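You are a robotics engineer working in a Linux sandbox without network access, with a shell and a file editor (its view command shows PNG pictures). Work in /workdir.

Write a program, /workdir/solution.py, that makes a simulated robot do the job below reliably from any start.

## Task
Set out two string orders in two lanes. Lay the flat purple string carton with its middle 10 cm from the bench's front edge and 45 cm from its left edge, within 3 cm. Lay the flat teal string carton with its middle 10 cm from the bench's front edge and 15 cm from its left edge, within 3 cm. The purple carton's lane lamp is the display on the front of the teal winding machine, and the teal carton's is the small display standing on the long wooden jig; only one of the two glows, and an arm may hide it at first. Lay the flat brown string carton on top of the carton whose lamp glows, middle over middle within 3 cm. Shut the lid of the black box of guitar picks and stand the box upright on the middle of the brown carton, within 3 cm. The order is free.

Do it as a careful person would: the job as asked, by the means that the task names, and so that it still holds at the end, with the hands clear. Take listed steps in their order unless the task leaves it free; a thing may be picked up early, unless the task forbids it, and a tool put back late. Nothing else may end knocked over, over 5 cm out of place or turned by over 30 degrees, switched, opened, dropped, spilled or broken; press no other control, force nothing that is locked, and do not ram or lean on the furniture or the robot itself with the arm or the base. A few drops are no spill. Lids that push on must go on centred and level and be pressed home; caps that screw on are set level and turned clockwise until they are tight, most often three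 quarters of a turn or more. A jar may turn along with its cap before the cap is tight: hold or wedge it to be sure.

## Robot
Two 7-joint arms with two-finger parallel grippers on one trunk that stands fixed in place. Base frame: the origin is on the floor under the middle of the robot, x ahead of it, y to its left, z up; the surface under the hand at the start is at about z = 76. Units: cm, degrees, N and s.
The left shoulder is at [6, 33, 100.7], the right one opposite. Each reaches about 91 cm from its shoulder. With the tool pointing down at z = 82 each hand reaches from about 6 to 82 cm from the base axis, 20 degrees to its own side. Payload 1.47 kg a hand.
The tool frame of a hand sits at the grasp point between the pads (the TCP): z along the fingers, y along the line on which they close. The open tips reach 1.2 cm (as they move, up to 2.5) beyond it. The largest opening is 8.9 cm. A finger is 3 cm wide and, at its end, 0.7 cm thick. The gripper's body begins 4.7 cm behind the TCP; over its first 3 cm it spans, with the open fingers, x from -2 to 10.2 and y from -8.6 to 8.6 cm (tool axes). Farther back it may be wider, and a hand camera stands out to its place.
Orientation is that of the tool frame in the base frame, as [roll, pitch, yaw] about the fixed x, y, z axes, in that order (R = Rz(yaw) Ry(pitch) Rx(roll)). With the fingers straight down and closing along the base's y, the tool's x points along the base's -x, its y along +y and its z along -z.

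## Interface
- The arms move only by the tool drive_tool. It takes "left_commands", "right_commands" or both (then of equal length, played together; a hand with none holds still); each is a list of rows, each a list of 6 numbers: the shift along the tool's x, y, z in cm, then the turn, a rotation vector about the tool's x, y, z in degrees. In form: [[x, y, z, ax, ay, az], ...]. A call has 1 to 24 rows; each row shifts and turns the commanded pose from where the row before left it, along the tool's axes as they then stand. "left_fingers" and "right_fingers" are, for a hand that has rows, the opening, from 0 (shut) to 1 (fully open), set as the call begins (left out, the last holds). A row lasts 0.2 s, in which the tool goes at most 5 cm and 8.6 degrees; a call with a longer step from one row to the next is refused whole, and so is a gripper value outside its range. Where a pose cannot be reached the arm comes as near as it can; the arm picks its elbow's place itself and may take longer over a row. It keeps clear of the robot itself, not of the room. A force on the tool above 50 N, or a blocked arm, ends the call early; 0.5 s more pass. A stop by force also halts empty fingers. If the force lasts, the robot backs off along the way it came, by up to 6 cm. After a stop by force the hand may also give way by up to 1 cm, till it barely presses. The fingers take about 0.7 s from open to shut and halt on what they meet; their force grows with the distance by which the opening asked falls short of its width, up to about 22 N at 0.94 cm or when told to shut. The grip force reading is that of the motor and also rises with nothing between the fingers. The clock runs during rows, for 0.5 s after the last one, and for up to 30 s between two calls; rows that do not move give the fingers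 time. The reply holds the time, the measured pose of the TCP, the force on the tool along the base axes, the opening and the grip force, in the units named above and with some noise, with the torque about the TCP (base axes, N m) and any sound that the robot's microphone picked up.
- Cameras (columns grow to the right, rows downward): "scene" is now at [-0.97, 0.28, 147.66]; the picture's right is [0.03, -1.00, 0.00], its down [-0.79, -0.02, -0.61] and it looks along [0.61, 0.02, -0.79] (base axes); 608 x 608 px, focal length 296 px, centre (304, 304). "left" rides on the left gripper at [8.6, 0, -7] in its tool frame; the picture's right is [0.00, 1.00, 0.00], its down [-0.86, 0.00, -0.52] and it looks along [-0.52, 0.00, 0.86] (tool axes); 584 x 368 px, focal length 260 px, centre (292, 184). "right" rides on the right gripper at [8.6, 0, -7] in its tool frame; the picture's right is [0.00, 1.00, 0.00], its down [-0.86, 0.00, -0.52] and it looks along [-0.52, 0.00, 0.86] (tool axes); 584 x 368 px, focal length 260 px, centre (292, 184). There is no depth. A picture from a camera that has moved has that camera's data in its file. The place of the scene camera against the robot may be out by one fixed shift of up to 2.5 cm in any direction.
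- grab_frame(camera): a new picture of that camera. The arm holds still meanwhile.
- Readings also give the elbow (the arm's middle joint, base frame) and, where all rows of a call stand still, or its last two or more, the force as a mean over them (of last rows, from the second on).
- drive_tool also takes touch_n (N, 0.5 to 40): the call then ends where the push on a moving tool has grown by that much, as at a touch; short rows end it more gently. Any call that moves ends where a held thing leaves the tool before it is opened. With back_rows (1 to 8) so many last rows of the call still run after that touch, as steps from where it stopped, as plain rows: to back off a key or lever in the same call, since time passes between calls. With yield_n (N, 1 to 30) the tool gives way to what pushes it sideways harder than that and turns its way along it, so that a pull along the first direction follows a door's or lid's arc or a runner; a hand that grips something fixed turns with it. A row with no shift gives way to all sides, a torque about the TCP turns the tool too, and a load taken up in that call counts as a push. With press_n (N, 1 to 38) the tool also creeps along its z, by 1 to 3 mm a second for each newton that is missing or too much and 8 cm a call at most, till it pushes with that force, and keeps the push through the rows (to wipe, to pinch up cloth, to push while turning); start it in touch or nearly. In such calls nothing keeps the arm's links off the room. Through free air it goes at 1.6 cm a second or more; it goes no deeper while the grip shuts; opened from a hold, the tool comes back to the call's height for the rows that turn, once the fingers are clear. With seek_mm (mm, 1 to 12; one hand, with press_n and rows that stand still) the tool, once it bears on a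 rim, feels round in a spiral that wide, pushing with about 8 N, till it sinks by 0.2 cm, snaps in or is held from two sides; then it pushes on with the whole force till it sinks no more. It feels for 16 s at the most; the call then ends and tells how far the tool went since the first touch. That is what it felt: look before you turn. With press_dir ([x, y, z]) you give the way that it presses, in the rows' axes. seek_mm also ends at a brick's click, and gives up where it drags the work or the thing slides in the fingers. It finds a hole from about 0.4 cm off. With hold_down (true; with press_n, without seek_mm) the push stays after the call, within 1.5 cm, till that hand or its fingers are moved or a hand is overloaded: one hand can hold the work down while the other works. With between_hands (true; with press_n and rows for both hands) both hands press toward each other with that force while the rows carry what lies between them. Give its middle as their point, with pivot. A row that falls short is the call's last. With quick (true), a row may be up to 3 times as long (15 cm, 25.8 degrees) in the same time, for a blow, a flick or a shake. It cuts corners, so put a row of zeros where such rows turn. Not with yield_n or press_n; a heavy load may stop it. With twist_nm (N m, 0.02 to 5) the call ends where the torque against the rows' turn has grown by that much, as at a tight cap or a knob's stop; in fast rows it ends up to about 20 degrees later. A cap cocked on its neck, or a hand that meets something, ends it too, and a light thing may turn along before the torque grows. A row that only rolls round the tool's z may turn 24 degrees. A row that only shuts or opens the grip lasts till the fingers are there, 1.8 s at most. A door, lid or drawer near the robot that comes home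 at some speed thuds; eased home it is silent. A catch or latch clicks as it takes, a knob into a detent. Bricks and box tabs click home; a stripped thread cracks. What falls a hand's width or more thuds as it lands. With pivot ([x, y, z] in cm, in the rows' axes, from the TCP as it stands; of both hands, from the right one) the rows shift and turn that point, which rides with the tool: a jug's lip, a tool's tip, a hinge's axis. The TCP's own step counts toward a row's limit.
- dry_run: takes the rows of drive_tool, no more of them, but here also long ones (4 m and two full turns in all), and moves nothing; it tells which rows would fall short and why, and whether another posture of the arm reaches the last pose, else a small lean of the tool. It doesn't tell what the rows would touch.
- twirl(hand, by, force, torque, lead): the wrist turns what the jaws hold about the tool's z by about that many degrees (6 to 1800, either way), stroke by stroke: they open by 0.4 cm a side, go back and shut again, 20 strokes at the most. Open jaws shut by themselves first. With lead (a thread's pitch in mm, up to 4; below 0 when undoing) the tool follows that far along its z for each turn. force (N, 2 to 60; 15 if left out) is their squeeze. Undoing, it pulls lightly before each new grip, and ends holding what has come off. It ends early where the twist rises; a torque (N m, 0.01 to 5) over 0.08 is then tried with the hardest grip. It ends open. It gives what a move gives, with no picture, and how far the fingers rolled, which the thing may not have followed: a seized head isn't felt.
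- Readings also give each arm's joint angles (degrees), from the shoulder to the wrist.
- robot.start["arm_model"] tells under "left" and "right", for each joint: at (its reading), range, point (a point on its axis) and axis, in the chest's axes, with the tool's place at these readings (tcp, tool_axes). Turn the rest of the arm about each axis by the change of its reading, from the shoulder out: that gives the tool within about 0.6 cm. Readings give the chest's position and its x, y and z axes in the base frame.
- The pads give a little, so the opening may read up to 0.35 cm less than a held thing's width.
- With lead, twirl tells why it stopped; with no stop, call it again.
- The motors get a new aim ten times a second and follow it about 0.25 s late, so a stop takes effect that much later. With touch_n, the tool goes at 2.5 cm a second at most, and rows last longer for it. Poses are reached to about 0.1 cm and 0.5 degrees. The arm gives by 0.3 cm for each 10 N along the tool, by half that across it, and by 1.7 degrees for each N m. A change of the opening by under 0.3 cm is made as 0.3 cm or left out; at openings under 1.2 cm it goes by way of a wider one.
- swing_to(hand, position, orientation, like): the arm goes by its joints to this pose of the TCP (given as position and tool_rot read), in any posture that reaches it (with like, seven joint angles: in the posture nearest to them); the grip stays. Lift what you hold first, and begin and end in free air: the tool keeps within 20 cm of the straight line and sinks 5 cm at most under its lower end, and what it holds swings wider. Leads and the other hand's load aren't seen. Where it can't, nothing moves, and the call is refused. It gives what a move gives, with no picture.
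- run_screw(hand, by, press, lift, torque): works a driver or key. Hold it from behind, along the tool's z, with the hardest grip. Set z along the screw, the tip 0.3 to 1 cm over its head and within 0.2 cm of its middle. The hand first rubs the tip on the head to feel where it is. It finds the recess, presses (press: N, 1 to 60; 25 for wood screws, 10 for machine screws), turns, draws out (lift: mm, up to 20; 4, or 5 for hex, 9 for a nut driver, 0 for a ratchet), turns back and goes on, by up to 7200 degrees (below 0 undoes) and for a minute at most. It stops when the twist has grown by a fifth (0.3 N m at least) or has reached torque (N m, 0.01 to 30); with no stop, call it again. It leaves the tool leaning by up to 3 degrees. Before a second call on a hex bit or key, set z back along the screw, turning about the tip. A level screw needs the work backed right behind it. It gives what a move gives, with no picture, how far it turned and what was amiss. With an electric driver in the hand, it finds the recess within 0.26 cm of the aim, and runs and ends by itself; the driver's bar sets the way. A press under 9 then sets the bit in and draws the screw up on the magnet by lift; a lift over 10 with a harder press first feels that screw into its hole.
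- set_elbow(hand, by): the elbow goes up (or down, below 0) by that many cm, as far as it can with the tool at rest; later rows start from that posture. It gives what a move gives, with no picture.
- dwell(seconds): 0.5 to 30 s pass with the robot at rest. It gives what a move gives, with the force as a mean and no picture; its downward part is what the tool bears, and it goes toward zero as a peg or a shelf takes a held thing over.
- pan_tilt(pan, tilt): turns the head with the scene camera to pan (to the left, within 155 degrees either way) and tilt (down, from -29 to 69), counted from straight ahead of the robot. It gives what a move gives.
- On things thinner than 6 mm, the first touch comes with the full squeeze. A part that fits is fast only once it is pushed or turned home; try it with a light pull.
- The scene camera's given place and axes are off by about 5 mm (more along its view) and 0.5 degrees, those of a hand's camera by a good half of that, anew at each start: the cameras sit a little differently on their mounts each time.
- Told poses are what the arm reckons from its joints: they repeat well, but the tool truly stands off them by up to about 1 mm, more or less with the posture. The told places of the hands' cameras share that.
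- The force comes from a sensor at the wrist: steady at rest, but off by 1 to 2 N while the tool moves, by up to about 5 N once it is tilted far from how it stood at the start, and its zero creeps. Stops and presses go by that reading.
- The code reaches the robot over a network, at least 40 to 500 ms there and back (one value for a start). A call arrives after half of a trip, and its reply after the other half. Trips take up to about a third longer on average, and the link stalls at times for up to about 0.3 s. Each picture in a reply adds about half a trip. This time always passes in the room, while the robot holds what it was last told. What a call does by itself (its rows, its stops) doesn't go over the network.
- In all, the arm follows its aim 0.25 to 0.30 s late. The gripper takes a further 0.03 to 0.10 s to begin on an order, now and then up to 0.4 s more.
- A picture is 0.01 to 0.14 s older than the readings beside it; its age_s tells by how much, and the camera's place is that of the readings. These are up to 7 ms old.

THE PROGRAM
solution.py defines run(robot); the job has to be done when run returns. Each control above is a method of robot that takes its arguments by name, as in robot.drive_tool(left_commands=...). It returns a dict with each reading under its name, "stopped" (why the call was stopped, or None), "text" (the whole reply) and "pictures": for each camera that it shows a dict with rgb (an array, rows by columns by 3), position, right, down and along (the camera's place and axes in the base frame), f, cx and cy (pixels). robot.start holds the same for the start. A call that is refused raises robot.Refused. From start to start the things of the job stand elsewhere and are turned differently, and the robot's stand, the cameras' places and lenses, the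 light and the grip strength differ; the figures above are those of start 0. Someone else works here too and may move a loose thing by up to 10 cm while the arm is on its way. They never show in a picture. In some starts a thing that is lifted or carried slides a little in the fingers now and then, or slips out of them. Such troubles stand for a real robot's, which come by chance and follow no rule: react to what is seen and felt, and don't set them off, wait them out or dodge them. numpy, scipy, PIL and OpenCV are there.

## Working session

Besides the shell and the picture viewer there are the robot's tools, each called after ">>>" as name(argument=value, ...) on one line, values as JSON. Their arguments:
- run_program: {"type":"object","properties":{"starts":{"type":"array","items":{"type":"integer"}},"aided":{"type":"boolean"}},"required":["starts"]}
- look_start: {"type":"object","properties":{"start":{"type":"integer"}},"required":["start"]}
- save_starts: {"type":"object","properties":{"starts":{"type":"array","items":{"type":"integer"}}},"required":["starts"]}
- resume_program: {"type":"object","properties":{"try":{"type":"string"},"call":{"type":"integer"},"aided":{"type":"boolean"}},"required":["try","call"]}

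Start 0 reads:
time_s: 0.0
left_position: [45.68, 7.55, 102.87]
left_tool_rot: [180.0, 0.0, 180.0]
left_wrist_force: [0.0, 0.0, 0.0]
left_moment: [0.0, 0.0, 0.0]
left_gripper_width: 8.88
left_gripper_force: 0.1
left_joint angles: [28.9, -1.5, 3.7, 108.4, 0.1, 73.1, -147.4]
left_elbow: [9.79, 30.5, 130.09]
right_position: [39.68, -23.81, 110.52]
right_tool_rot: [-180.0, 0.0, -180.0]
right_wrist_force: [0.0, 0.0, 0.0]
right_moment: [0.0, 0.0, 0.0]
right_gripper_width: 8.88
right_gripper_force: 0.0
right_joint angles: [77.3, -37.9, -41.9, 116.6, -24.3, 93.2, -139.4]
right_elbow: [6.1, -48.29, 126.21]
chest position: [-0.0, 0.01, 100.71]
chest axes: [[1.0, -0.0002, 0.0], [0.0002, 1.0, 0.0], [0.0, 0.0, 1.0]]
head pan, tilt: [1.8, 52.2]
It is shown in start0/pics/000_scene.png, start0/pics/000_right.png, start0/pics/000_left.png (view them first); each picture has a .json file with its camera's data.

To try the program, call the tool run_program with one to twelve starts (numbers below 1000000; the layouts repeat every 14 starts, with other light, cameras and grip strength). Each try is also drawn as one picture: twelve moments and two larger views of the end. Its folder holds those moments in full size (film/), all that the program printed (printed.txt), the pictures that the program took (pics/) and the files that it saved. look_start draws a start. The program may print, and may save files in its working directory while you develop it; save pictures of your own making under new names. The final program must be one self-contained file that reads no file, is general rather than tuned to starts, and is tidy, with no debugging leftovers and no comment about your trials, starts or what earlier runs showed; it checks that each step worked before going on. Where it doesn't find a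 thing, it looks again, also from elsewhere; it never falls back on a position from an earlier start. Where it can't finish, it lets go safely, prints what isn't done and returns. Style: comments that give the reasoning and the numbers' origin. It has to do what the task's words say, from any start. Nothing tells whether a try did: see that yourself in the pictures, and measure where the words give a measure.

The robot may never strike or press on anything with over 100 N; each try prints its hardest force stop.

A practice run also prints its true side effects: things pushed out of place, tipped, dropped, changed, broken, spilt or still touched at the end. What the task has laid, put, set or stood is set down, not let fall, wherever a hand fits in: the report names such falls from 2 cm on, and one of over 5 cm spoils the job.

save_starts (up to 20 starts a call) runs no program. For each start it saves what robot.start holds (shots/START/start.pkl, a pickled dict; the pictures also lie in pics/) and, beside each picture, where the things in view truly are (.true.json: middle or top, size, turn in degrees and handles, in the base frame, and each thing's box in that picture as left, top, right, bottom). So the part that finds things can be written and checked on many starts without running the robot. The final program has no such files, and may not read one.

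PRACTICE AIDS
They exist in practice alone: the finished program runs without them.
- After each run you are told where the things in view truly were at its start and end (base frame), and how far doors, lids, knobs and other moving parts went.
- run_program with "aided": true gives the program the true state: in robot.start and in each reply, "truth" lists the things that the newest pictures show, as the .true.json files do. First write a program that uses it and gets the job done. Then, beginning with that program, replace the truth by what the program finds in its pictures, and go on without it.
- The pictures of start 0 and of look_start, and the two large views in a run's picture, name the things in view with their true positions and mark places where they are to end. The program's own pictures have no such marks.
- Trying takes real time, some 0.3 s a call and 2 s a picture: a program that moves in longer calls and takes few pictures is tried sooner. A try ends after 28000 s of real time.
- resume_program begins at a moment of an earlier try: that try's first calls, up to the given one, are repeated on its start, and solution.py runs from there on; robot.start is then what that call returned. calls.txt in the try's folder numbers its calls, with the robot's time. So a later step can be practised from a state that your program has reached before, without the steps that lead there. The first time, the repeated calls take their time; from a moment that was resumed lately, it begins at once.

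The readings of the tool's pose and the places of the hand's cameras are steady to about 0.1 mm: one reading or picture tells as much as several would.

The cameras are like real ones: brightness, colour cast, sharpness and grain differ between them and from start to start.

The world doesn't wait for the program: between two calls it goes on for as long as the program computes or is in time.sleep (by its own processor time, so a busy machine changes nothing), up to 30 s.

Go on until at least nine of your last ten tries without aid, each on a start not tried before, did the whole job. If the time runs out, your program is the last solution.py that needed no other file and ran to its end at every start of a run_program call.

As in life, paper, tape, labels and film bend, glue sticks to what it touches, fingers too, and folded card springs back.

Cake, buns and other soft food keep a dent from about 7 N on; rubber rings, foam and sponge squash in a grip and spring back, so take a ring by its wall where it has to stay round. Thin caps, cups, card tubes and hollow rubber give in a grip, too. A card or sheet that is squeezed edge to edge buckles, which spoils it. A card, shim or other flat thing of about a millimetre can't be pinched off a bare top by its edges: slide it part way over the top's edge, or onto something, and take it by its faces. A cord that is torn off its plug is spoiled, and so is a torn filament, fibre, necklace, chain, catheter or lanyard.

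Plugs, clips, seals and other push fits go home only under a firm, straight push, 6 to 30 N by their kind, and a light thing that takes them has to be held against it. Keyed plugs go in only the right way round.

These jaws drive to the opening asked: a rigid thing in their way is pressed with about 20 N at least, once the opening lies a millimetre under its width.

```bash
cd /workdir; ls -laR . | head -50; cat start0/pics/*.json; nproc; free -g; python3 -c "import cv2, scipy, numpy, PIL; print(cv2.__version__, scipy.__version__, numpy.__version__, PIL.__version__)"; python3 --version; pip list 2>/dev/null
```

```text
.:
total 16
drwxr-xr-x  4 agent agent 4096 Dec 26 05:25 .
drwxr-xr-x 22 root  root  4096 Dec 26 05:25 ..
drwxr-xr-x  2 agent agent 4096 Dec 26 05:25 pics
drwxr-xr-x  3 agent agent 4096 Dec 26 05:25 start0

./pics:
total 8
drwxr-xr-x 2 agent agent 4096 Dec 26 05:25 .
drwxr-xr-x 4 agent agent 4096 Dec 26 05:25 ..

./start0:
total 12
drwxr-xr-x 3 agent agent 4096 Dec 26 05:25 .
drwxr-xr-x 4 agent agent 4096 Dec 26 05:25 ..
drwxr-xr-x 2 agent agent 4096 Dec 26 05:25 pics

./start0/pics:
total 1232
drwxr-xr-x 2 agent agent   4096 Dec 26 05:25 .
drwxr-xr-x 3 agent agent   4096 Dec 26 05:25 ..
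-rw-r--r-- 1 agent agent    190 Jan  1  1970 000_left.json
-rw-r--r-- 1 agent agent 312878 Jan  1  1970 000_left.png
-rw-r--r-- 1 agent agent    195 Jan  1  1970 000_right.json
-rw-r--r-- 1 agent agent 345945 Jan  1  1970 000_right.png
-rw-r--r-- 1 agent agent    192 Jan  1  1970 000_scene.json
-rw-r--r-- 1 agent agent 574364 Jan  1  1970 000_scene.png
{"position": [37.03, 7.6, 109.83], "right": [0.0005, 1.0, 0.0001], "down": [0.856, -0.0004, 0.5169], "along": [0.5169, -0.0002, -0.856], "f": 259.8, "cx": 292.0, "cy": 184.0, "age_s": 0.034}{"position": [31.17, -23.87, 117.51], "right": [-0.0002, 1.0, -0.0008], "down": [0.8556, 0.0006, 0.5177], "along": [0.5177, -0.0005, -0.8556], "f": 259.8, "cx": 292.0, "cy": 184.0, "age_s": 0.02}{"position": [-0.97, 0.28, 147.66], "right": [0.0304, -0.9995, 0.0], "down": [-0.79, -0.024, -0.6127], "along": [0.6124, 0.0186, -0.7903], "f": 295.7, "cx": 304.0, "cy": 304.0, "age_s": 0.033}2
               total        used        free      shared  buff/cache   available
Mem:               3           0           3           0           0           3
Swap:              0           0           0
4.12.0 1.16.1 2.3.5 12.3.0
Python 3.13.15
```

View /workdir/start0/pics/000_scene.png

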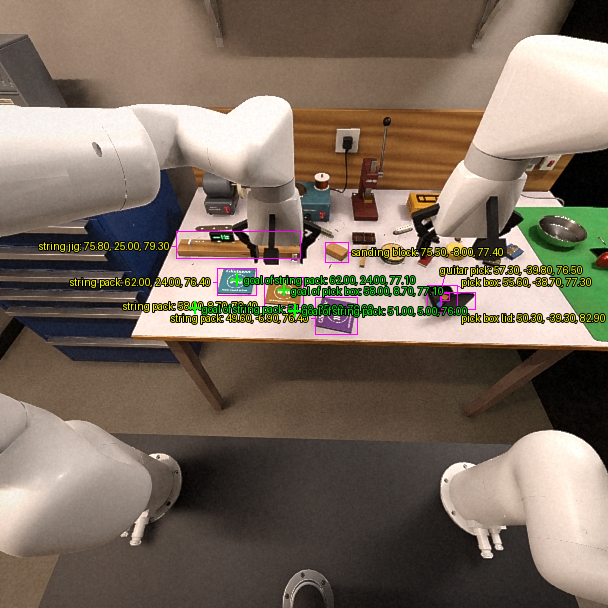

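View /workdir/start0/pics/000_right.png

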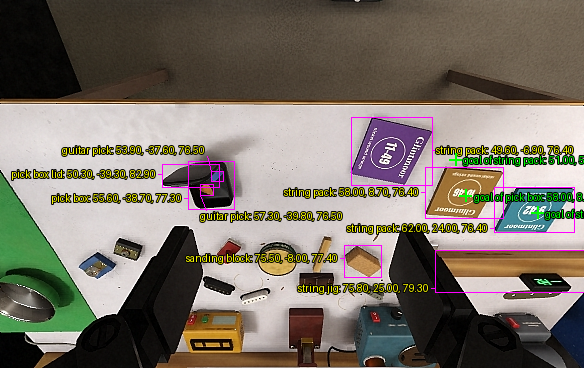

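View /workdir/start0/pics/000_left.png

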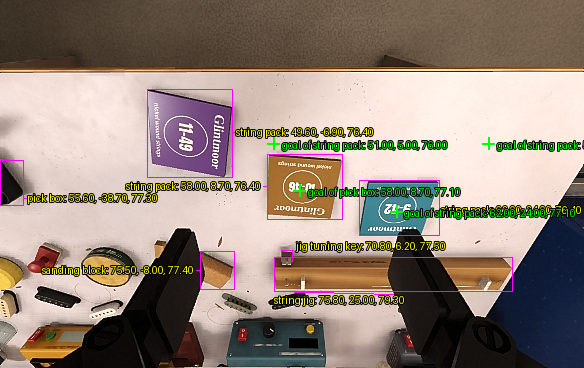

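>>> save_starts(starts=[0,1,2,3,4,5,6,7,8,9,10,11,12,13,14,15,16,17,18,19])

```text
shots/0: start.pkl, pics/000_scene.true.json, pics/000_right.true.json, pics/000_left.true.json
shots/1: start.pkl, pics/000_scene.true.json, pics/000_right.true.json, pics/000_left.true.json
shots/2: start.pkl, pics/000_scene.true.json, pics/000_right.true.json, pics/000_left.true.json
shots/3: start.pkl, pics/000_scene.true.json, pics/000_right.true.json, pics/000_left.true.json
shots/4: start.pkl, pics/000_scene.true.json, pics/000_right.true.json, pics/000_left.true.json
shots/5: start.pkl, pics/000_scene.true.json, pics/000_right.true.json, pics/000_left.true.json
shots/6: start.pkl, pics/000_scene.true.json, pics/000_right.true.json, pics/000_left.true.json
shots/7: start.pkl, pics/000_scene.true.json, pics/000_right.true.json, pics/000_left.true.json
shots/8: start.pkl, pics/000_scene.true.json, pics/000_right.true.json, pics/000_left.true.json
shots/9: start.pkl, pics/000_scene.true.json, pics/000_right.true.json, pics/000_left.true.json
shots/10: start.pkl, pics/000_scene.true.json, pics/000_right.true.json, pics/000_left.true.json
shots/11: start.pkl, pics/000_scene.true.json, pics/000_right.true.json, pics/000_left.true.json
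shots/12: start.pkl, pics/000_scene.true.json, pics/000_right.true.json, pics/000_left.true.json
shots/13: start.pkl, pics/000_scene.true.json, pics/000_right.true.json, pics/000_left.true.json
shots/14: start.pkl, pics/000_scene.true.json, pics/000_right.true.json, pics/000_left.true.json
shots/15: start.pkl, pics/000_scene.true.json, pics/000_right.true.json, pics/000_left.true.json
shots/16: start.pkl, pics/000_scene.true.json, pics/000_right.true.json, pics/000_left.true.json
shots/17: start.pkl, pics/000_scene.true.json, pics/000_right.true.json, pics/000_left.true.json
shots/18: start.pkl, pics/000_scene.true.json, pics/000_right.true.json, pics/000_left.true.json
shots/19: start.pkl, pics/000_scene.true.json, pics/000_right.true.json, pics/000_left.true.json
```

>>> look_start(start=1)

```text
time_s: 0.0
left_position: [44.48, 12.76, 105.96]
left_tool_rot: [180.0, 0.0, 179.9]
left_wrist_force: [0.0, 0.0, 0.0]
left_moment: [0.0, 0.0, 0.0]
left_gripper_width: 8.87
left_gripper_force: 0.0
left_joint angles: [53.2, -9.5, -23.3, 111.1, -3.9, 77.7, -149.0]
left_elbow: [7.61, 34.28, 130.41]
right_position: [46.52, -30.58, 104.85]
right_tool_rot: [180.0, 0.0, 180.0]
right_wrist_force: [0.0, 0.0, 0.0]
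right_moment: [0.0, 0.0, 0.0]
right_gripper_width: 8.87
right_gripper_force: 0.1
right_joint angles: [64.7, -24.8, -50.6, 117.7, -19.2, 79.3, -159.5]
right_elbow: [5.7, -43.11, 128.7]
chest position: [0.0, -0.01, 100.72]
chest axes: [[1.0, -0.0002, 0.0], [0.0002, 1.0, 0.0], [0.0, 0.0, 1.0]]
head pan, tilt: [7.3, 48.3]
pictures: runs/002_start1/pics/000_scene.png, runs/002_start1/pics/000_right.png, runs/002_start1/pics/000_left.png
```

```bash
cd /workdir; cat shots/0/pics/000_scene.true.json; echo; cat shots/0/pics/000_right.true.json; echo; python3 -c "
import pickle
s=pickle.load(open('shots/0/start.pkl','rb'))
for k,v in s.items():
    if k=='pictures':
        for c,p in v.items(): print(c,{a:(b if a!='rgb' else b.shape) for a,b in p.items()})
    else: print(k,v)
"
```

```text
{"time_s": 0.0, "things": [{"name": "string pack", "centre": [62.0, 24.0, 76.4], "size": [10.5, 10.5, 0.8], "yaw": -90.0, "tilt": 0, "foot_top_z": [76.0, 76.8], "box": [217, 268, 256, 295]}, {"name": "workbench", "top": [79.6, -12.5, 76.0], "size": [125.0, 76.8], "yaw": -90.0}, {"name": "string pack", "centre": [58.0, 8.7, 76.4], "size": [10.5, 10.5, 0.8], "yaw": -95.0, "tilt": 0, "foot_top_z": [76.0, 76.8], "box": [264, 277, 303, 307]}, {"name": "string pack", "centre": [49.6, -6.9, 76.4], "size": [10.5, 10.5, 0.8], "yaw": -12.0, "tilt": 0, "foot_top_z": [76.0, 76.8], "box": [315, 297, 357, 334]}, {"name": "pick box lid", "centre": [50.3, -39.3, 82.9], "handles": [[49.6, -39.3, 87.3]], "moves": "turns", "axis": [0.1, -0.99, 0.0], "pivot": [51.3, -39.1, 78.7], "now": 100.1, "shut_open": [0.0, 110.0], "box": [441, 292, 475, 309]}, {"name": "pick box", "centre": [55.6, -38.7, 77.3], "size": [7.0, 8.5, 2.7], "yaw": 96.0, "tilt": 0, "foot_top_z": [76.0, 78.7], "box": [427, 285, 457, 313]}, {"name":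 "jig tuning key", "centre": [70.8, 6.2, 77.5], "handles": [[70.8, 6.2, 77.5]], "moves": "turns", "axis": [1.0, 0.0, 0.0], "pivot": [72.7, 6.2, 77.5], "now": 0.0, "shut_open": [0.0, 360.0]}, {"name": "guitar pick", "centre": [53.9, -37.6, 76.5], "size": [2.2, 2.6, 0.1], "yaw": -162.0, "tilt": 0, "foot_top_z": [76.4, 76.5]}, {"name": "guitar pick", "centre": [57.3, -39.8, 76.5], "size": [2.2, 2.6, 0.1], "yaw": 128.0, "tilt": 0, "foot_top_z": [76.4, 76.5], "box": [440, 293, 449, 300]}, {"name": "sanding block", "centre": [75.5, -8.0, 77.4], "size": [7.0, 4.0, 2.8], "yaw": -127.0, "tilt": 0, "foot_top_z": [76.0, 78.8], "box": [325, 242, 348, 262]}, {"name": "string jig", "centre": [75.8, 25.0, 79.3], "size": [42.0, 6.4, 6.6], "yaw": -90.0, "tilt": 0, "foot_top_z": [76.0, 82.6], "box": [176, 231, 300, 258]}]}
{"time_s": 0.0, "things": [{"name": "string pack", "centre": [62.0, 24.0, 76.4], "size": [10.5, 10.5, 0.8], "yaw": -90.0, "tilt": 0, "foot_top_z": [76.0, 76.8], "box": [494, 187, 574, 232]}, {"name": "workbench", "top": [79.6, -12.5, 76.0], "size": [125.0, 76.8], "yaw": -90.0}, {"name": "string pack", "centre": [58.0, 8.7, 76.4], "size": [10.5, 10.5, 0.8], "yaw": -95.0, "tilt": 0, "foot_top_z": [76.0, 76.8], "box": [425, 167, 503, 218]}, {"name": "string pack", "centre": [49.6, -6.9, 76.4], "size": [10.5, 10.5, 0.8], "yaw": -12.0, "tilt": 0, "foot_top_z": [76.0, 76.8], "box": [351, 117, 432, 185]}, {"name": "pick box lid", "centre": [50.3, -39.3, 82.9], "handles": [[49.6, -39.3, 87.3]], "moves": "turns", "axis": [0.1, -0.99, 0.0], "pivot": [51.3, -39.1, 78.7], "now": 100.1, "shut_open": [0.0, 110.0], "box": [162, 164, 219, 187]}, {"name": "pick box", "centre": [55.6, -38.7, 77.3], "size": [7.0, 8.5, 2.7], "yaw": 96.0, "tilt": 0, "foot_top_z": [76.0, 78.7], "box": [188,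 161, 234, 209]}, {"name": "jig tuning key", "centre": [70.8, 6.2, 77.5], "handles": [[70.8, 6.2, 77.5]], "moves": "turns", "axis": [1.0, 0.0, 0.0], "pivot": [72.7, 6.2, 77.5], "now": 0.0, "shut_open": [0.0, 360.0]}, {"name": "guitar pick", "centre": [53.9, -37.6, 76.5], "size": [2.2, 2.6, 0.1], "yaw": -162.0, "tilt": 0, "foot_top_z": [76.4, 76.5], "box": [211, 171, 223, 181]}, {"name": "guitar pick", "centre": [57.3, -39.8, 76.5], "size": [2.2, 2.6, 0.1], "yaw": 128.0, "tilt": 0, "foot_top_z": [76.4, 76.5], "box": [200, 184, 213, 195]}, {"name": "sanding block", "centre": [75.5, -8.0, 77.4], "size": [7.0, 4.0, 2.8], "yaw": -127.0, "tilt": 0, "foot_top_z": [76.0, 78.8], "box": [344, 245, 381, 277]}, {"name": "string jig", "centre": [75.8, 25.0, 79.3], "size": [42.0, 6.4, 6.6], "yaw": -90.0, "tilt": 0, "foot_top_z": [76.0, 82.6], "box": [435, 250, 584, 292]}]}
stopped None
text time_s: 0.0
left_position: [45.68, 7.55, 102.87]
left_tool_rot: [180.0, 0.0, 180.0]
left_wrist_force: [0.0, 0.0, 0.0]
left_moment: [0.0, 0.0, 0.0]
left_gripper_width: 8.88
left_gripper_force: 0.1
left_joint angles: [28.9, -1.5, 3.7, 108.4, 0.1, 73.1, -147.4]
left_elbow: [9.79, 30.5, 130.09]
right_position: [39.68, -23.81, 110.52]
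right_tool_rot: [-180.0, 0.0, -180.0]
right_wrist_force: [0.0, 0.0, 0.0]
right_moment: [0.0, 0.0, 0.0]
right_gripper_width: 8.88
right_gripper_force: 0.0
right_joint angles: [77.3, -37.9, -41.9, 116.6, -24.3, 93.2, -139.4]
right_elbow: [6.1, -48.29, 126.21]
chest position: [-0.0, 0.01, 100.71]
chest axes: [[1.0, -0.0002, 0.0], [0.0002, 1.0, 0.0], [0.0, 0.0, 1.0]]
head pan, tilt: [1.8, 52.2]
time_s 0.0
left_position [45.68, 7.55, 102.87]
left_tool_rot [180.0, 0.0, 180.0]
left_wrist_force [0.0, 0.0, 0.0]
left_moment [0.0, 0.0, 0.0]
left_gripper_width 8.88
left_gripper_force 0.1
left_joint angles [28.9, -1.5, 3.7, 108.4, 0.1, 73.1, -147.4]
left_elbow [9.79, 30.5, 130.09]
right_position [39.68, -23.81, 110.52]
right_tool_rot [-180.0, 0.0, -180.0]
right_wrist_force [0.0, 0.0, 0.0]
right_moment [0.0, 0.0, 0.0]
right_gripper_width 8.88
right_gripper_force 0.0
right_joint angles [77.3, -37.9, -41.9, 116.6, -24.3, 93.2, -139.4]
right_elbow [6.1, -48.29, 126.21]
chest position [-0.0, 0.01, 100.71]
chest axes [[1.0, -0.0002, 0.0], [0.0002, 1.0, 0.0], [0.0, 0.0, 1.0]]
head pan, tilt [1.8, 52.2]
scene {'position': array([ -0.97,   0.28, 147.66]), 'right': array([ 0.0304, -0.9995,  0.    ]), 'down': array([-0.79  , -0.024 , -0.6127]), 'along': array([ 0.6124,  0.0186, -0.7903]), 'f': 295.7, 'cx': 304.0, 'cy': 304.0, 'age_s': 0.033, 'rgb': (608, 608, 3)}
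right {'position': array([ 31.17, -23.87, 117.51]), 'right': array([-2.e-04,  1.e+00, -8.e-04]), 'down': array([8.556e-01, 6.000e-04, 5.177e-01]), 'along': array([ 5.177e-01, -5.000e-04, -8.556e-01]), 'f': 259.8, 'cx': 292.0, 'cy': 184.0, 'age_s': 0.02, 'rgb': (368, 584, 3)}
left {'position': array([ 37.03,   7.6 , 109.83]), 'right': array([5.e-04, 1.e+00, 1.e-04]), 'down': array([ 8.560e-01, -4.000e-04,  5.169e-01]), 'along': array([ 5.169e-01, -2.000e-04, -8.560e-01]), 'f': 259.8, 'cx': 292.0, 'cy': 184.0, 'age_s': 0.034, 'rgb': (368, 584, 3)}
arm_model {'left': {'at': [28.93, -1.46, 3.72, 108.38, 0.05, 73.09, -147.4], 'range': [[-175.0, 175.0], [-116.0, 118.0], [-175.0, 175.0], [-3.0, 181.0], [-175.0, 175.0], [-95.0, 178.0], [-175.0, 175.0]], 'point': [[6.0, 33.0, 0.0], [6.0, 33.0, 0.0], [5.35, 33.36, 29.29], [9.77, 30.53, 29.42], [39.26, 11.64, 26.87], [39.26, 11.64, 26.87], [45.66, 7.55, 17.16]], 'axis': [[0.0, 0.0, -1.0], [0.4837, 0.8752, 0.0], [0.0223, -0.0123, -0.9997], [0.5394, 0.8421, 0.0016], [-0.8058, 0.5156, 0.2911], [0.5392, 0.8422, 0.0008], [-0.0002, -0.0008, 1.0]], 'slides': [False, False, False, False, False, False, False], 'tcp': [45.67, 7.56, 2.19], 'tool_axes': [[-1.0, 0.0005, -0.0002], [0.0005, 1.0, 0.0008], [0.0002, 0.0008, -1.0]]}, 'right': {'at': [77.3, -37.87, -41.88, 116.58, -24.25, 93.15, -139.45], 'range': [[-175.0, 175.0], [-116.0, 118.0], [-175.0, 175.0], [-3.0, 181.0], [-175.0, 175.0], [-95.0, 178.0], [-175.0, 175.0]], 'point': [[6.0, -33.0, 0.0], [6.0, -33.0, 0.0], [2.05, -50.55, 23.13], [6.14, -48.31, 25.53], [33.89, -28.74, 34.49], [33.89, -28.74, 34.49], [39.67, -23.79, 24.79]], 'axis': [[0.0, 0.0, 1.0], [-0.9755, 0.2199, 0.0], [-0.135, -0.5989, 0.7894], [-0.6104, 0.6778, 0.4098], [0.7584, 0.6494, 0.0556], [-0.6504, 0.7596, -0.0003], [0.0006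, 0.0001, -1.0]], 'slides': [False, False, False, False, False, False, False], 'tcp': [39.68, -23.79, 9.81], 'tool_axes': [[-1.0, -0.0003, -0.0006], [-0.0003, 1.0, 0.0001], [0.0006, 0.0001, -1.0]]}}
```

View /workdir/runs/002_start1/pics/000_scene.png

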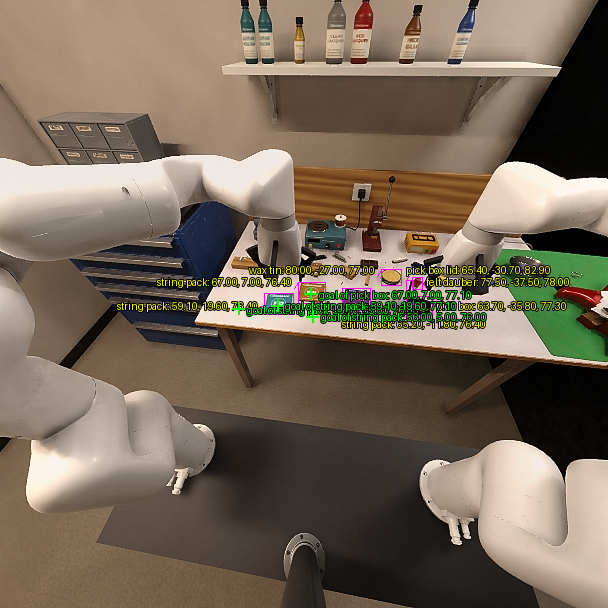

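```bash
cd /workdir; cat > tab.py <<'E'
import json,pickle,sys
for s in range(20):
    th={}
    for c in ['scene','left','right']:
        for t in json.load(open(f'shots/{s}/pics/000_{c}.true.json'))['things']:
            th[(t['name'],tuple(t.get('centre',t.get('top'))))]=t
    st=pickle.load(open(f'shots/{s}/start.pkl','rb'))
    print('--- start',s,st['left_position'],st['right_position'],st['head pan, tilt'], st['pictures']['scene']['position'],st['pictures']['scene']['f'],st['pictures']['left']['f'],st['pictures']['right']['f'])
    for k,t in sorted(th.items()):
        if t['name'] in('guitar pick','jig tuning key'):continue
        if s>=14 and t['name'] not in ('workbench','pick box','pick box lid'): continue
        print('  ',t['name'],k[1],t.get('size',''),t.get('yaw',''),t.get('pivot',''),t.get('now',''))
E
python3 tab.py
```

```text
--- start 0 [45.68, 7.55, 102.87] [39.68, -23.81, 110.52] [1.8, 52.2] [ -0.97   0.28 147.66] 295.7 259.8 259.8
   pick box (55.6, -38.7, 77.3) [7.0, 8.5, 2.7] 96.0  
   pick box lid (50.3, -39.3, 82.9)   [51.3, -39.1, 78.7] 100.1
   sanding block (75.5, -8.0, 77.4) [7.0, 4.0, 2.8] -127.0  
   string jig (75.8, 25.0, 79.3) [42.0, 6.4, 6.6] -90.0  
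   string pack (49.6, -6.9, 76.4) [10.5, 10.5, 0.8] -12.0  
   string pack (58.0, 8.7, 76.4) [10.5, 10.5, 0.8] -95.0  
   string pack (62.0, 24.0, 76.4) [10.5, 10.5, 0.8] -90.0  
   workbench (79.6, -12.5, 76.0) [125.0, 76.8] -90.0  
--- start 1 [44.48, 12.76, 105.96] [46.52, -30.58, 104.85] [7.3, 48.3] [ -0.53   1.24 148.31] 232.6 259.8 259.8
   felt dauber (77.5, -37.5, 78.0) [5.0, 3.2, 4.0] -38.0  
   pick box (63.7, -35.8, 77.3) [7.0, 8.5, 2.7] -19.0  
   pick box lid (65.4, -30.7, 82.9)   [65.1, -31.8, 78.7] 100.1
   string pack (59.1, 19.6, 76.4) [10.5, 10.5, 0.8] -85.0  
   string pack (65.2, -11.8, 76.4) [10.5, 10.5, 0.8] 84.0  
   string pack (67.0, 7.0, 76.4) [10.5, 10.5, 0.8] -90.0  
   wax tin (80.0, -27.0, 77.0) [8.4, 8.4, 2.0] -90.0  
   workbench (84.6, -12.5, 76.0) [125.0, 76.8] -90.0  
--- start 2 [45.82, 6.8, 102.12] [38.0, -26.39, 108.37] [0.8, 46.1] [ -0.18   0.15 148.7 ] 259.6 259.8 259.8
   pick box (51.1, -36.0, 77.3) [7.0, 8.5, 2.7] 87.0  
   pick box lid (45.7, -35.7, 82.9)   [46.8, -35.8, 78.7] 100.1
   sanding block (75.5, -13.0, 77.4) [7.0, 4.0, 2.8] -127.0  
   string jig (75.8, 20.0, 79.3) [42.0, 6.4, 6.6] -90.0  
   string pack (53.5, -3.0, 76.4) [10.5, 10.5, 0.8] -3.0  
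   string pack (62.0, -15.0, 76.4) [10.5, 10.5, 0.8] -90.0  
   string pack (62.0, 19.0, 76.4) [10.5, 10.5, 0.8] -90.0  
   workbench (79.6, -17.5, 76.0) [125.0, 76.8] -90.0  
--- start 3 [45.88, 6.2, 98.66] [45.24, -30.4, 103.97] [0.4, 46.7] [-2.6000e-01  7.0000e-02  1.4858e+02] 259.9 259.8 259.8
   felt dauber (77.5, -37.5, 78.0) [5.0, 3.2, 4.0] -38.0  
   pick box (51.8, -40.5, 77.3) [7.0, 8.5, 2.7] 24.0  
   pick box lid (49.6, -35.6, 82.9)   [50.0, -36.6, 78.7] 100.1
   sanding block (80.5, -8.0, 77.4) [7.0, 4.0, 2.8] -127.0  
   string pack (67.0, 7.0, 76.4) [10.5, 10.5, 0.8] -90.0  
   string pack (68.2, 21.7, 76.4) [10.5, 10.5, 0.8] -5.0  
   string pack (70.2, -8.3, 76.4) [10.5, 10.5, 0.8] -1.0  
   wax tin (80.0, -27.0, 77.0) [8.4, 8.4, 2.0] -90.0  
   workbench (84.6, -12.5, 76.0) [125.0, 76.8] -90.0  
--- start 4 [38.56, 7.34, 108.66] [36.05, -28.99, 110.28] [-1.1, 58.5] [ -1.87  -0.16 146.7 ] 283.5 259.8 259.8
   pick box (45.4, -41.1, 77.3) [7.0, 8.5, 2.7] -126.0  
   pick box lid (49.8, -44.2, 82.9)   [48.9, -43.6, 78.7] 100.1
   string pack (55.9, 8.0, 76.4) [10.5, 10.5, 0.8] 89.0  
   string pack (57.0, -10.0, 76.4) [10.5, 10.5, 0.8] -90.0  
   string pack (57.0, 24.0, 76.4) [10.5, 10.5, 0.8] -90.0  
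   workbench (74.6, -12.5, 76.0) [125.0, 76.8] -90.0  
--- start 5 [45.43, 8.42, 104.54] [40.08, -23.15, 106.79] [0.7, 46.8] [-2.7000e-01  1.2000e-01  1.4857e+02] 271.2 259.8 259.8
   felt dauber (72.5, -32.5, 78.0) [5.0, 3.2, 4.0] -38.0  
   pick box (57.4, -44.0, 77.3) [7.0, 8.5, 2.7] 170.0  
   pick box lid (56.4, -49.3, 82.9)   [56.6, -48.2, 78.7] 100.1
   sanding block (75.5, -3.0, 77.4) [7.0, 4.0, 2.8] -127.0  
   string pack (45.7, -8.4, 76.4) [10.5, 10.5, 0.8] 87.0  
   string pack (56.9, 24.4, 76.4) [10.5, 10.5, 0.8] -95.0  
   string pack (62.0, 12.0, 76.4) [10.5, 10.5, 0.8] -90.0  
   workbench (79.6, -7.5, 76.0) [125.0, 76.8] -90.0  
--- start 6 [43.57, 15.53, 106.1] [42.59, -18.04, 105.57] [7.6, 52.0] [ -1.01   1.23 147.69] 308.8 259.8 259.8
   felt dauber (72.5, -32.5, 78.0) [5.0, 3.2, 4.0] -38.0  
   pick box (55.3, -22.1, 77.3) [7.0, 8.5, 2.7] -122.0  
   pick box lid (59.8, -24.9, 82.9)   [58.9, -24.4, 78.7] 100.1
   sanding stick (74.2, -12.2, 76.6) [10.0, 1.6, 1.2] -12.0  
   string pack (60.0, 11.9, 76.4) [10.5, 10.5, 0.8] 87.0  
   string pack (60.8, -1.7, 76.4) [10.5, 10.5, 0.8] 2.0  
   string pack (63.1, 29.8, 76.4) [10.5, 10.5, 0.8] -88.0  
   wax tin (75.0, -22.0, 77.0) [8.4, 8.4, 2.0] -90.0  
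   workbench (79.6, -7.5, 76.0) [125.0, 76.8] -90.0  
--- start 7 [38.92, 4.22, 109.17] [39.11, -24.77, 104.62] [-0.5, 59.6] [-2.0400e+00 -6.0000e-02  1.4654e+02] 230.5 259.8 259.8
   felt dauber (67.5, -37.5, 78.0) [5.0, 3.2, 4.0] -38.0  
   pick box (48.2, -43.8, 77.3) [7.0, 8.5, 2.7] 17.0  
   pick box lid (46.6, -38.7, 82.9)   [46.9, -39.7, 78.7] 100.1
   sanding block (70.5, -8.0, 77.4) [7.0, 4.0, 2.8] -127.0  
   sanding stick (69.2, -17.2, 76.6) [10.0, 1.6, 1.2] -12.0  
   string pack (43.7, 9.7, 76.4) [10.5, 10.5, 0.8] 92.0  
   string pack (45.4, -10.2, 76.4) [10.5, 10.5, 0.8] 179.0  
   string pack (59.8, 25.4, 76.4) [10.5, 10.5, 0.8] 177.0  
   wax tin (70.0, -27.0, 77.0) [8.4, 8.4, 2.0] -90.0  
   workbench (74.6, -12.5, 76.0) [125.0, 76.8] -90.0  
--- start 8 [46.18, 3.13, 98.65] [43.85, -30.51, 100.81] [-1.9, 56.8] [ -1.62  -0.28 146.96] 247.1 259.8 259.8
   felt dauber (72.5, -37.5, 78.0) [5.0, 3.2, 4.0] -38.0  
   pick box (46.9, -39.0, 77.3) [7.0, 8.5, 2.7] -145.0  
   pick box lid (50.0, -43.4, 82.9)   [49.4, -42.5, 78.7] 100.1
   polishing pad (76.5, -48.5, 77.3)    
   sanding block (75.5, -8.0, 77.4) [7.0, 4.0, 2.8] -127.0  
   sanding stick (74.2, -17.2, 76.6) [10.0, 1.6, 1.2] -12.0  
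   string jig (75.8, 25.0, 79.3) [42.0, 6.4, 6.6] -90.0  
   string pack (52.5, 3.7, 76.4) [10.5, 10.5, 0.8] -3.0  
   string pack (55.1, -21.8, 76.4) [10.5, 10.5, 0.8] -178.0  
   string pack (66.0, 21.7, 76.4) [10.5, 10.5, 0.8] 179.0  
   wax tin (75.0, -27.0, 77.0) [8.4, 8.4, 2.0] -90.0  
   workbench (79.6, -12.5, 76.0) [125.0, 76.8] -90.0  
--- start 9 [34.72, 60.94, 109.98] [36.64, -13.61, 108.8] [13.1, 49.8] [ -0.89   2.17 148.06] 261.4 259.8 259.8
   pick box (52.7, -19.0, 77.3) [7.0, 8.5, 2.7] -72.0  
   pick box lid (57.8, -17.3, 82.9)   [56.8, -17.7, 78.7] 100.1
   string pack (62.9, -5.9, 76.4) [10.5, 10.5, 0.8] -97.0  
   string pack (66.9, 13.8, 76.4) [10.5, 10.5, 0.8] 177.0  
   string pack (67.0, 29.0, 76.4) [10.5, 10.5, 0.8] -90.0  
   workbench (84.6, -7.5, 76.0) [125.0, 76.8] -90.0  
--- start 10 [44.05, 14.3, 101.22] [39.68, -23.86, 104.85] [1.7, 63.9] [ -2.75   0.22 145.96] 286.0 259.8 259.8
   felt dauber (72.5, -32.5, 78.0) [5.0, 3.2, 4.0] -38.0  
   pick box (53.5, -37.7, 77.3) [7.0, 8.5, 2.7] 88.0  
   pick box lid (48.1, -37.5, 82.9)   [49.2, -37.6, 78.7] 100.1
   sanding block (75.5, -3.0, 77.4) [7.0, 4.0, 2.8] -127.0  
   string jig (75.8, 30.0, 79.3) [42.0, 6.4, 6.6] -90.0  
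   string pack (48.2, 27.4, 76.4) [10.5, 10.5, 0.8] 90.0  
   string pack (51.4, 7.7, 76.4) [10.5, 10.5, 0.8] -2.0  
   string pack (54.2, -5.5, 76.4) [10.5, 10.5, 0.8] -12.0  
   workbench (79.6, -7.5, 76.0) [125.0, 76.8] -90.0  
--- start 11 [39.47, 54.97, 106.9] [41.16, -21.0, 102.77] [4.0, 46.4] [ -0.24   0.69 148.63] 241.9 259.8 259.8
   pick box (57.2, -34.5, 77.3) [7.0, 8.5, 2.7] -93.0  
   pick box lid (62.5, -34.8, 82.9)   [61.5, -34.7, 78.7] 100.1
   sanding block (70.5, -8.0, 77.4) [7.0, 4.0, 2.8] -127.0  
   sanding stick (69.2, -17.2, 76.6) [10.0, 1.6, 1.2] -12.0  
   string pack (42.6, -10.3, 76.4) [10.5, 10.5, 0.8] -104.0  
   string pack (57.0, 24.0, 76.4) [10.5, 10.5, 0.8] -90.0  
   string pack (59.2, 2.4, 76.4) [10.5, 10.5, 0.8] -94.0  
   wax tin (70.0, -27.0, 77.0) [8.4, 8.4, 2.0] -90.0  
   workbench (74.6, -12.5, 76.0) [125.0, 76.8] -90.0  
--- start 12 [38.21, 8.63, 109.02] [38.59, -25.44, 111.39] [2.4, 53.6] [ -1.16   0.37 147.44] 257.3 259.8 259.8
   pick box (47.3, -22.4, 77.3) [7.0, 8.5, 2.7] -142.0  
   pick box lid (50.6, -26.6, 82.9)   [50.0, -25.8, 78.7] 100.1
   string pack (56.8, 20.3, 76.4) [10.5, 10.5, 0.8] 93.0  
   string pack (59.1, -2.4, 76.4) [10.5, 10.5, 0.8] 1.0  
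   string pack (62.0, -15.0, 76.4) [10.5, 10.5, 0.8] -90.0  
   workbench (79.6, -17.5, 76.0) [125.0, 76.8] -90.0  
--- start 13 [43.71, 15.25, 104.38] [55.61, -34.23, 101.34] [5.0, 47.0] [ -0.33   0.87 148.53] 252.0 259.8 259.8
   felt dauber (72.5, -32.5, 78.0) [5.0, 3.2, 4.0] -38.0  
   guitar pickup (84.5, -36.5, 76.9) [8.3, 2.2, 1.8] -121.0  
   jack nut (72.5, -54.5, 78.0) [1.5, 1.3, 0.2] -118.0  
   jack test block (72.5, -54.5, 77.1) [5.0, 4.0, 2.2] -118.0  
   pick box (48.2, -34.9, 77.3) [7.0, 8.5, 2.7] -76.0  
   pick box lid (53.4, -33.6, 82.9)   [52.3, -33.8, 78.7] 100.1
   polishing pad (76.5, -43.5, 77.3)    
   sanding stick (74.2, -12.2, 76.6) [10.0, 1.6, 1.2] -12.0  
   string pack (60.7, 38.6, 76.4) [10.5, 10.5, 0.8] 5.0  
   string pack (62.0, -5.0, 76.4) [10.5, 10.5, 0.8] -90.0  
   string pack (62.0, 12.0, 76.4) [10.5, 10.5, 0.8] -90.0  
   wax tin (75.0, -22.0, 77.0) [8.4, 8.4, 2.0] -90.0  
   workbench (79.6, -7.5, 76.0) [125.0, 76.8] -90.0  
--- start 14 [44.98, 10.92, 101.78] [45.87, -28.76, 101.36] [-0.3, 56.3] [-1.5400e+00 -5.0000e-02  1.4703e+02] 301.1 259.8 259.8
   pick box (55.6, -38.7, 77.3) [7.0, 8.5, 2.7] 96.0  
   pick box lid (50.3, -39.3, 82.9)   [51.3, -39.1, 78.7] 100.1
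   workbench (79.6, -12.5, 76.0) [125.0, 76.8] -90.0  
--- start 15 [44.39, 13.18, 102.07] [34.71, -18.15, 111.57] [4.6, 43.3] [1.1000e-01 8.3000e-01 1.4919e+02] 292.5 259.8 259.8
   pick box (63.7, -35.8, 77.3) [7.0, 8.5, 2.7] -19.0  
   pick box lid (65.4, -30.7, 82.9)   [65.1, -31.7, 78.7] 100.1
   workbench (84.6, -12.5, 76.0) [125.0, 76.8] -90.0  
--- start 16 [45.39, 8.9, 101.35] [45.24, -29.65, 104.61] [-1.2, 50.9] [ -0.78  -0.2  147.87] 251.9 259.8 259.8
   pick box (51.1, -36.0, 77.3) [7.0, 8.5, 2.7] 87.0  
   pick box lid (45.7, -35.7, 82.9)   [46.8, -35.8, 78.7] 100.1
   workbench (79.6, -17.5, 76.0) [125.0, 76.8] -90.0  
--- start 17 [39.96, 54.25, 106.27] [45.33, -36.92, 106.58] [2.2, 42.4] [  0.23   0.41 149.35] 291.8 259.8 259.8
   pick box (51.8, -40.5, 77.3) [7.0, 8.5, 2.7] 24.0  
   pick box lid (49.6, -35.6, 82.9)   [50.0, -36.6, 78.7] 100.1
   workbench (84.6, -12.5, 76.0) [125.0, 76.8] -90.0  
--- start 18 [49.44, 10.29, 101.8] [35.3, -29.97, 110.0] [-3.1, 67.2] [ -3.31  -0.37 145.54] 233.6 259.8 259.8
   pick box (45.4, -41.1, 77.3) [7.0, 8.5, 2.7] -126.0  
   pick box lid (49.8, -44.2, 82.9)   [48.9, -43.6, 78.7] 100.1
   workbench (74.6, -12.5, 76.0) [125.0, 76.8] -90.0  
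--- start 19 [45.65, 7.55, 104.04] [45.26, -32.59, 102.37] [-0.1, 45.0] [-4.0000e-02 -2.0000e-02  1.4889e+02] 306.7 259.8 259.8
   pick box (57.4, -44.0, 77.3) [7.0, 8.5, 2.7] 170.0  
   pick box lid (56.4, -49.3, 82.9)   [56.6, -48.2, 78.7] 100.1
   workbench (79.6, -7.5, 76.0) [125.0, 76.8] -90.0  
```

```bash
cd /workdir; mkdir -p tmp; cat > mont.py <<'E'
import pickle,cv2,numpy as np
for g in range(2):
    rows=[]
    for s in range(g*7,g*7+7):
        st=pickle.load(open(f'shots/{s}/start.pkl','rb'))
        a=st['pictures']['scene']['rgb'][140:400,100:608]
        a=cv2.resize(a,None,fx=1.5,fy=1.5,interpolation=cv2.INTER_CUBIC).copy()
        cv2.putText(a,str(s),(10,30),0,1,(255,0,0),2)
        rows.append(a)
    rows.append(rows[0]*0)
    im=np.vstack([np.hstack(rows[i:i+2]) for i in range(0,8,2)])
    cv2.imwrite(f'tmp/m{g}.png',im[...,::-1])
E
python3 mont.py
```

```text
(no output)
```

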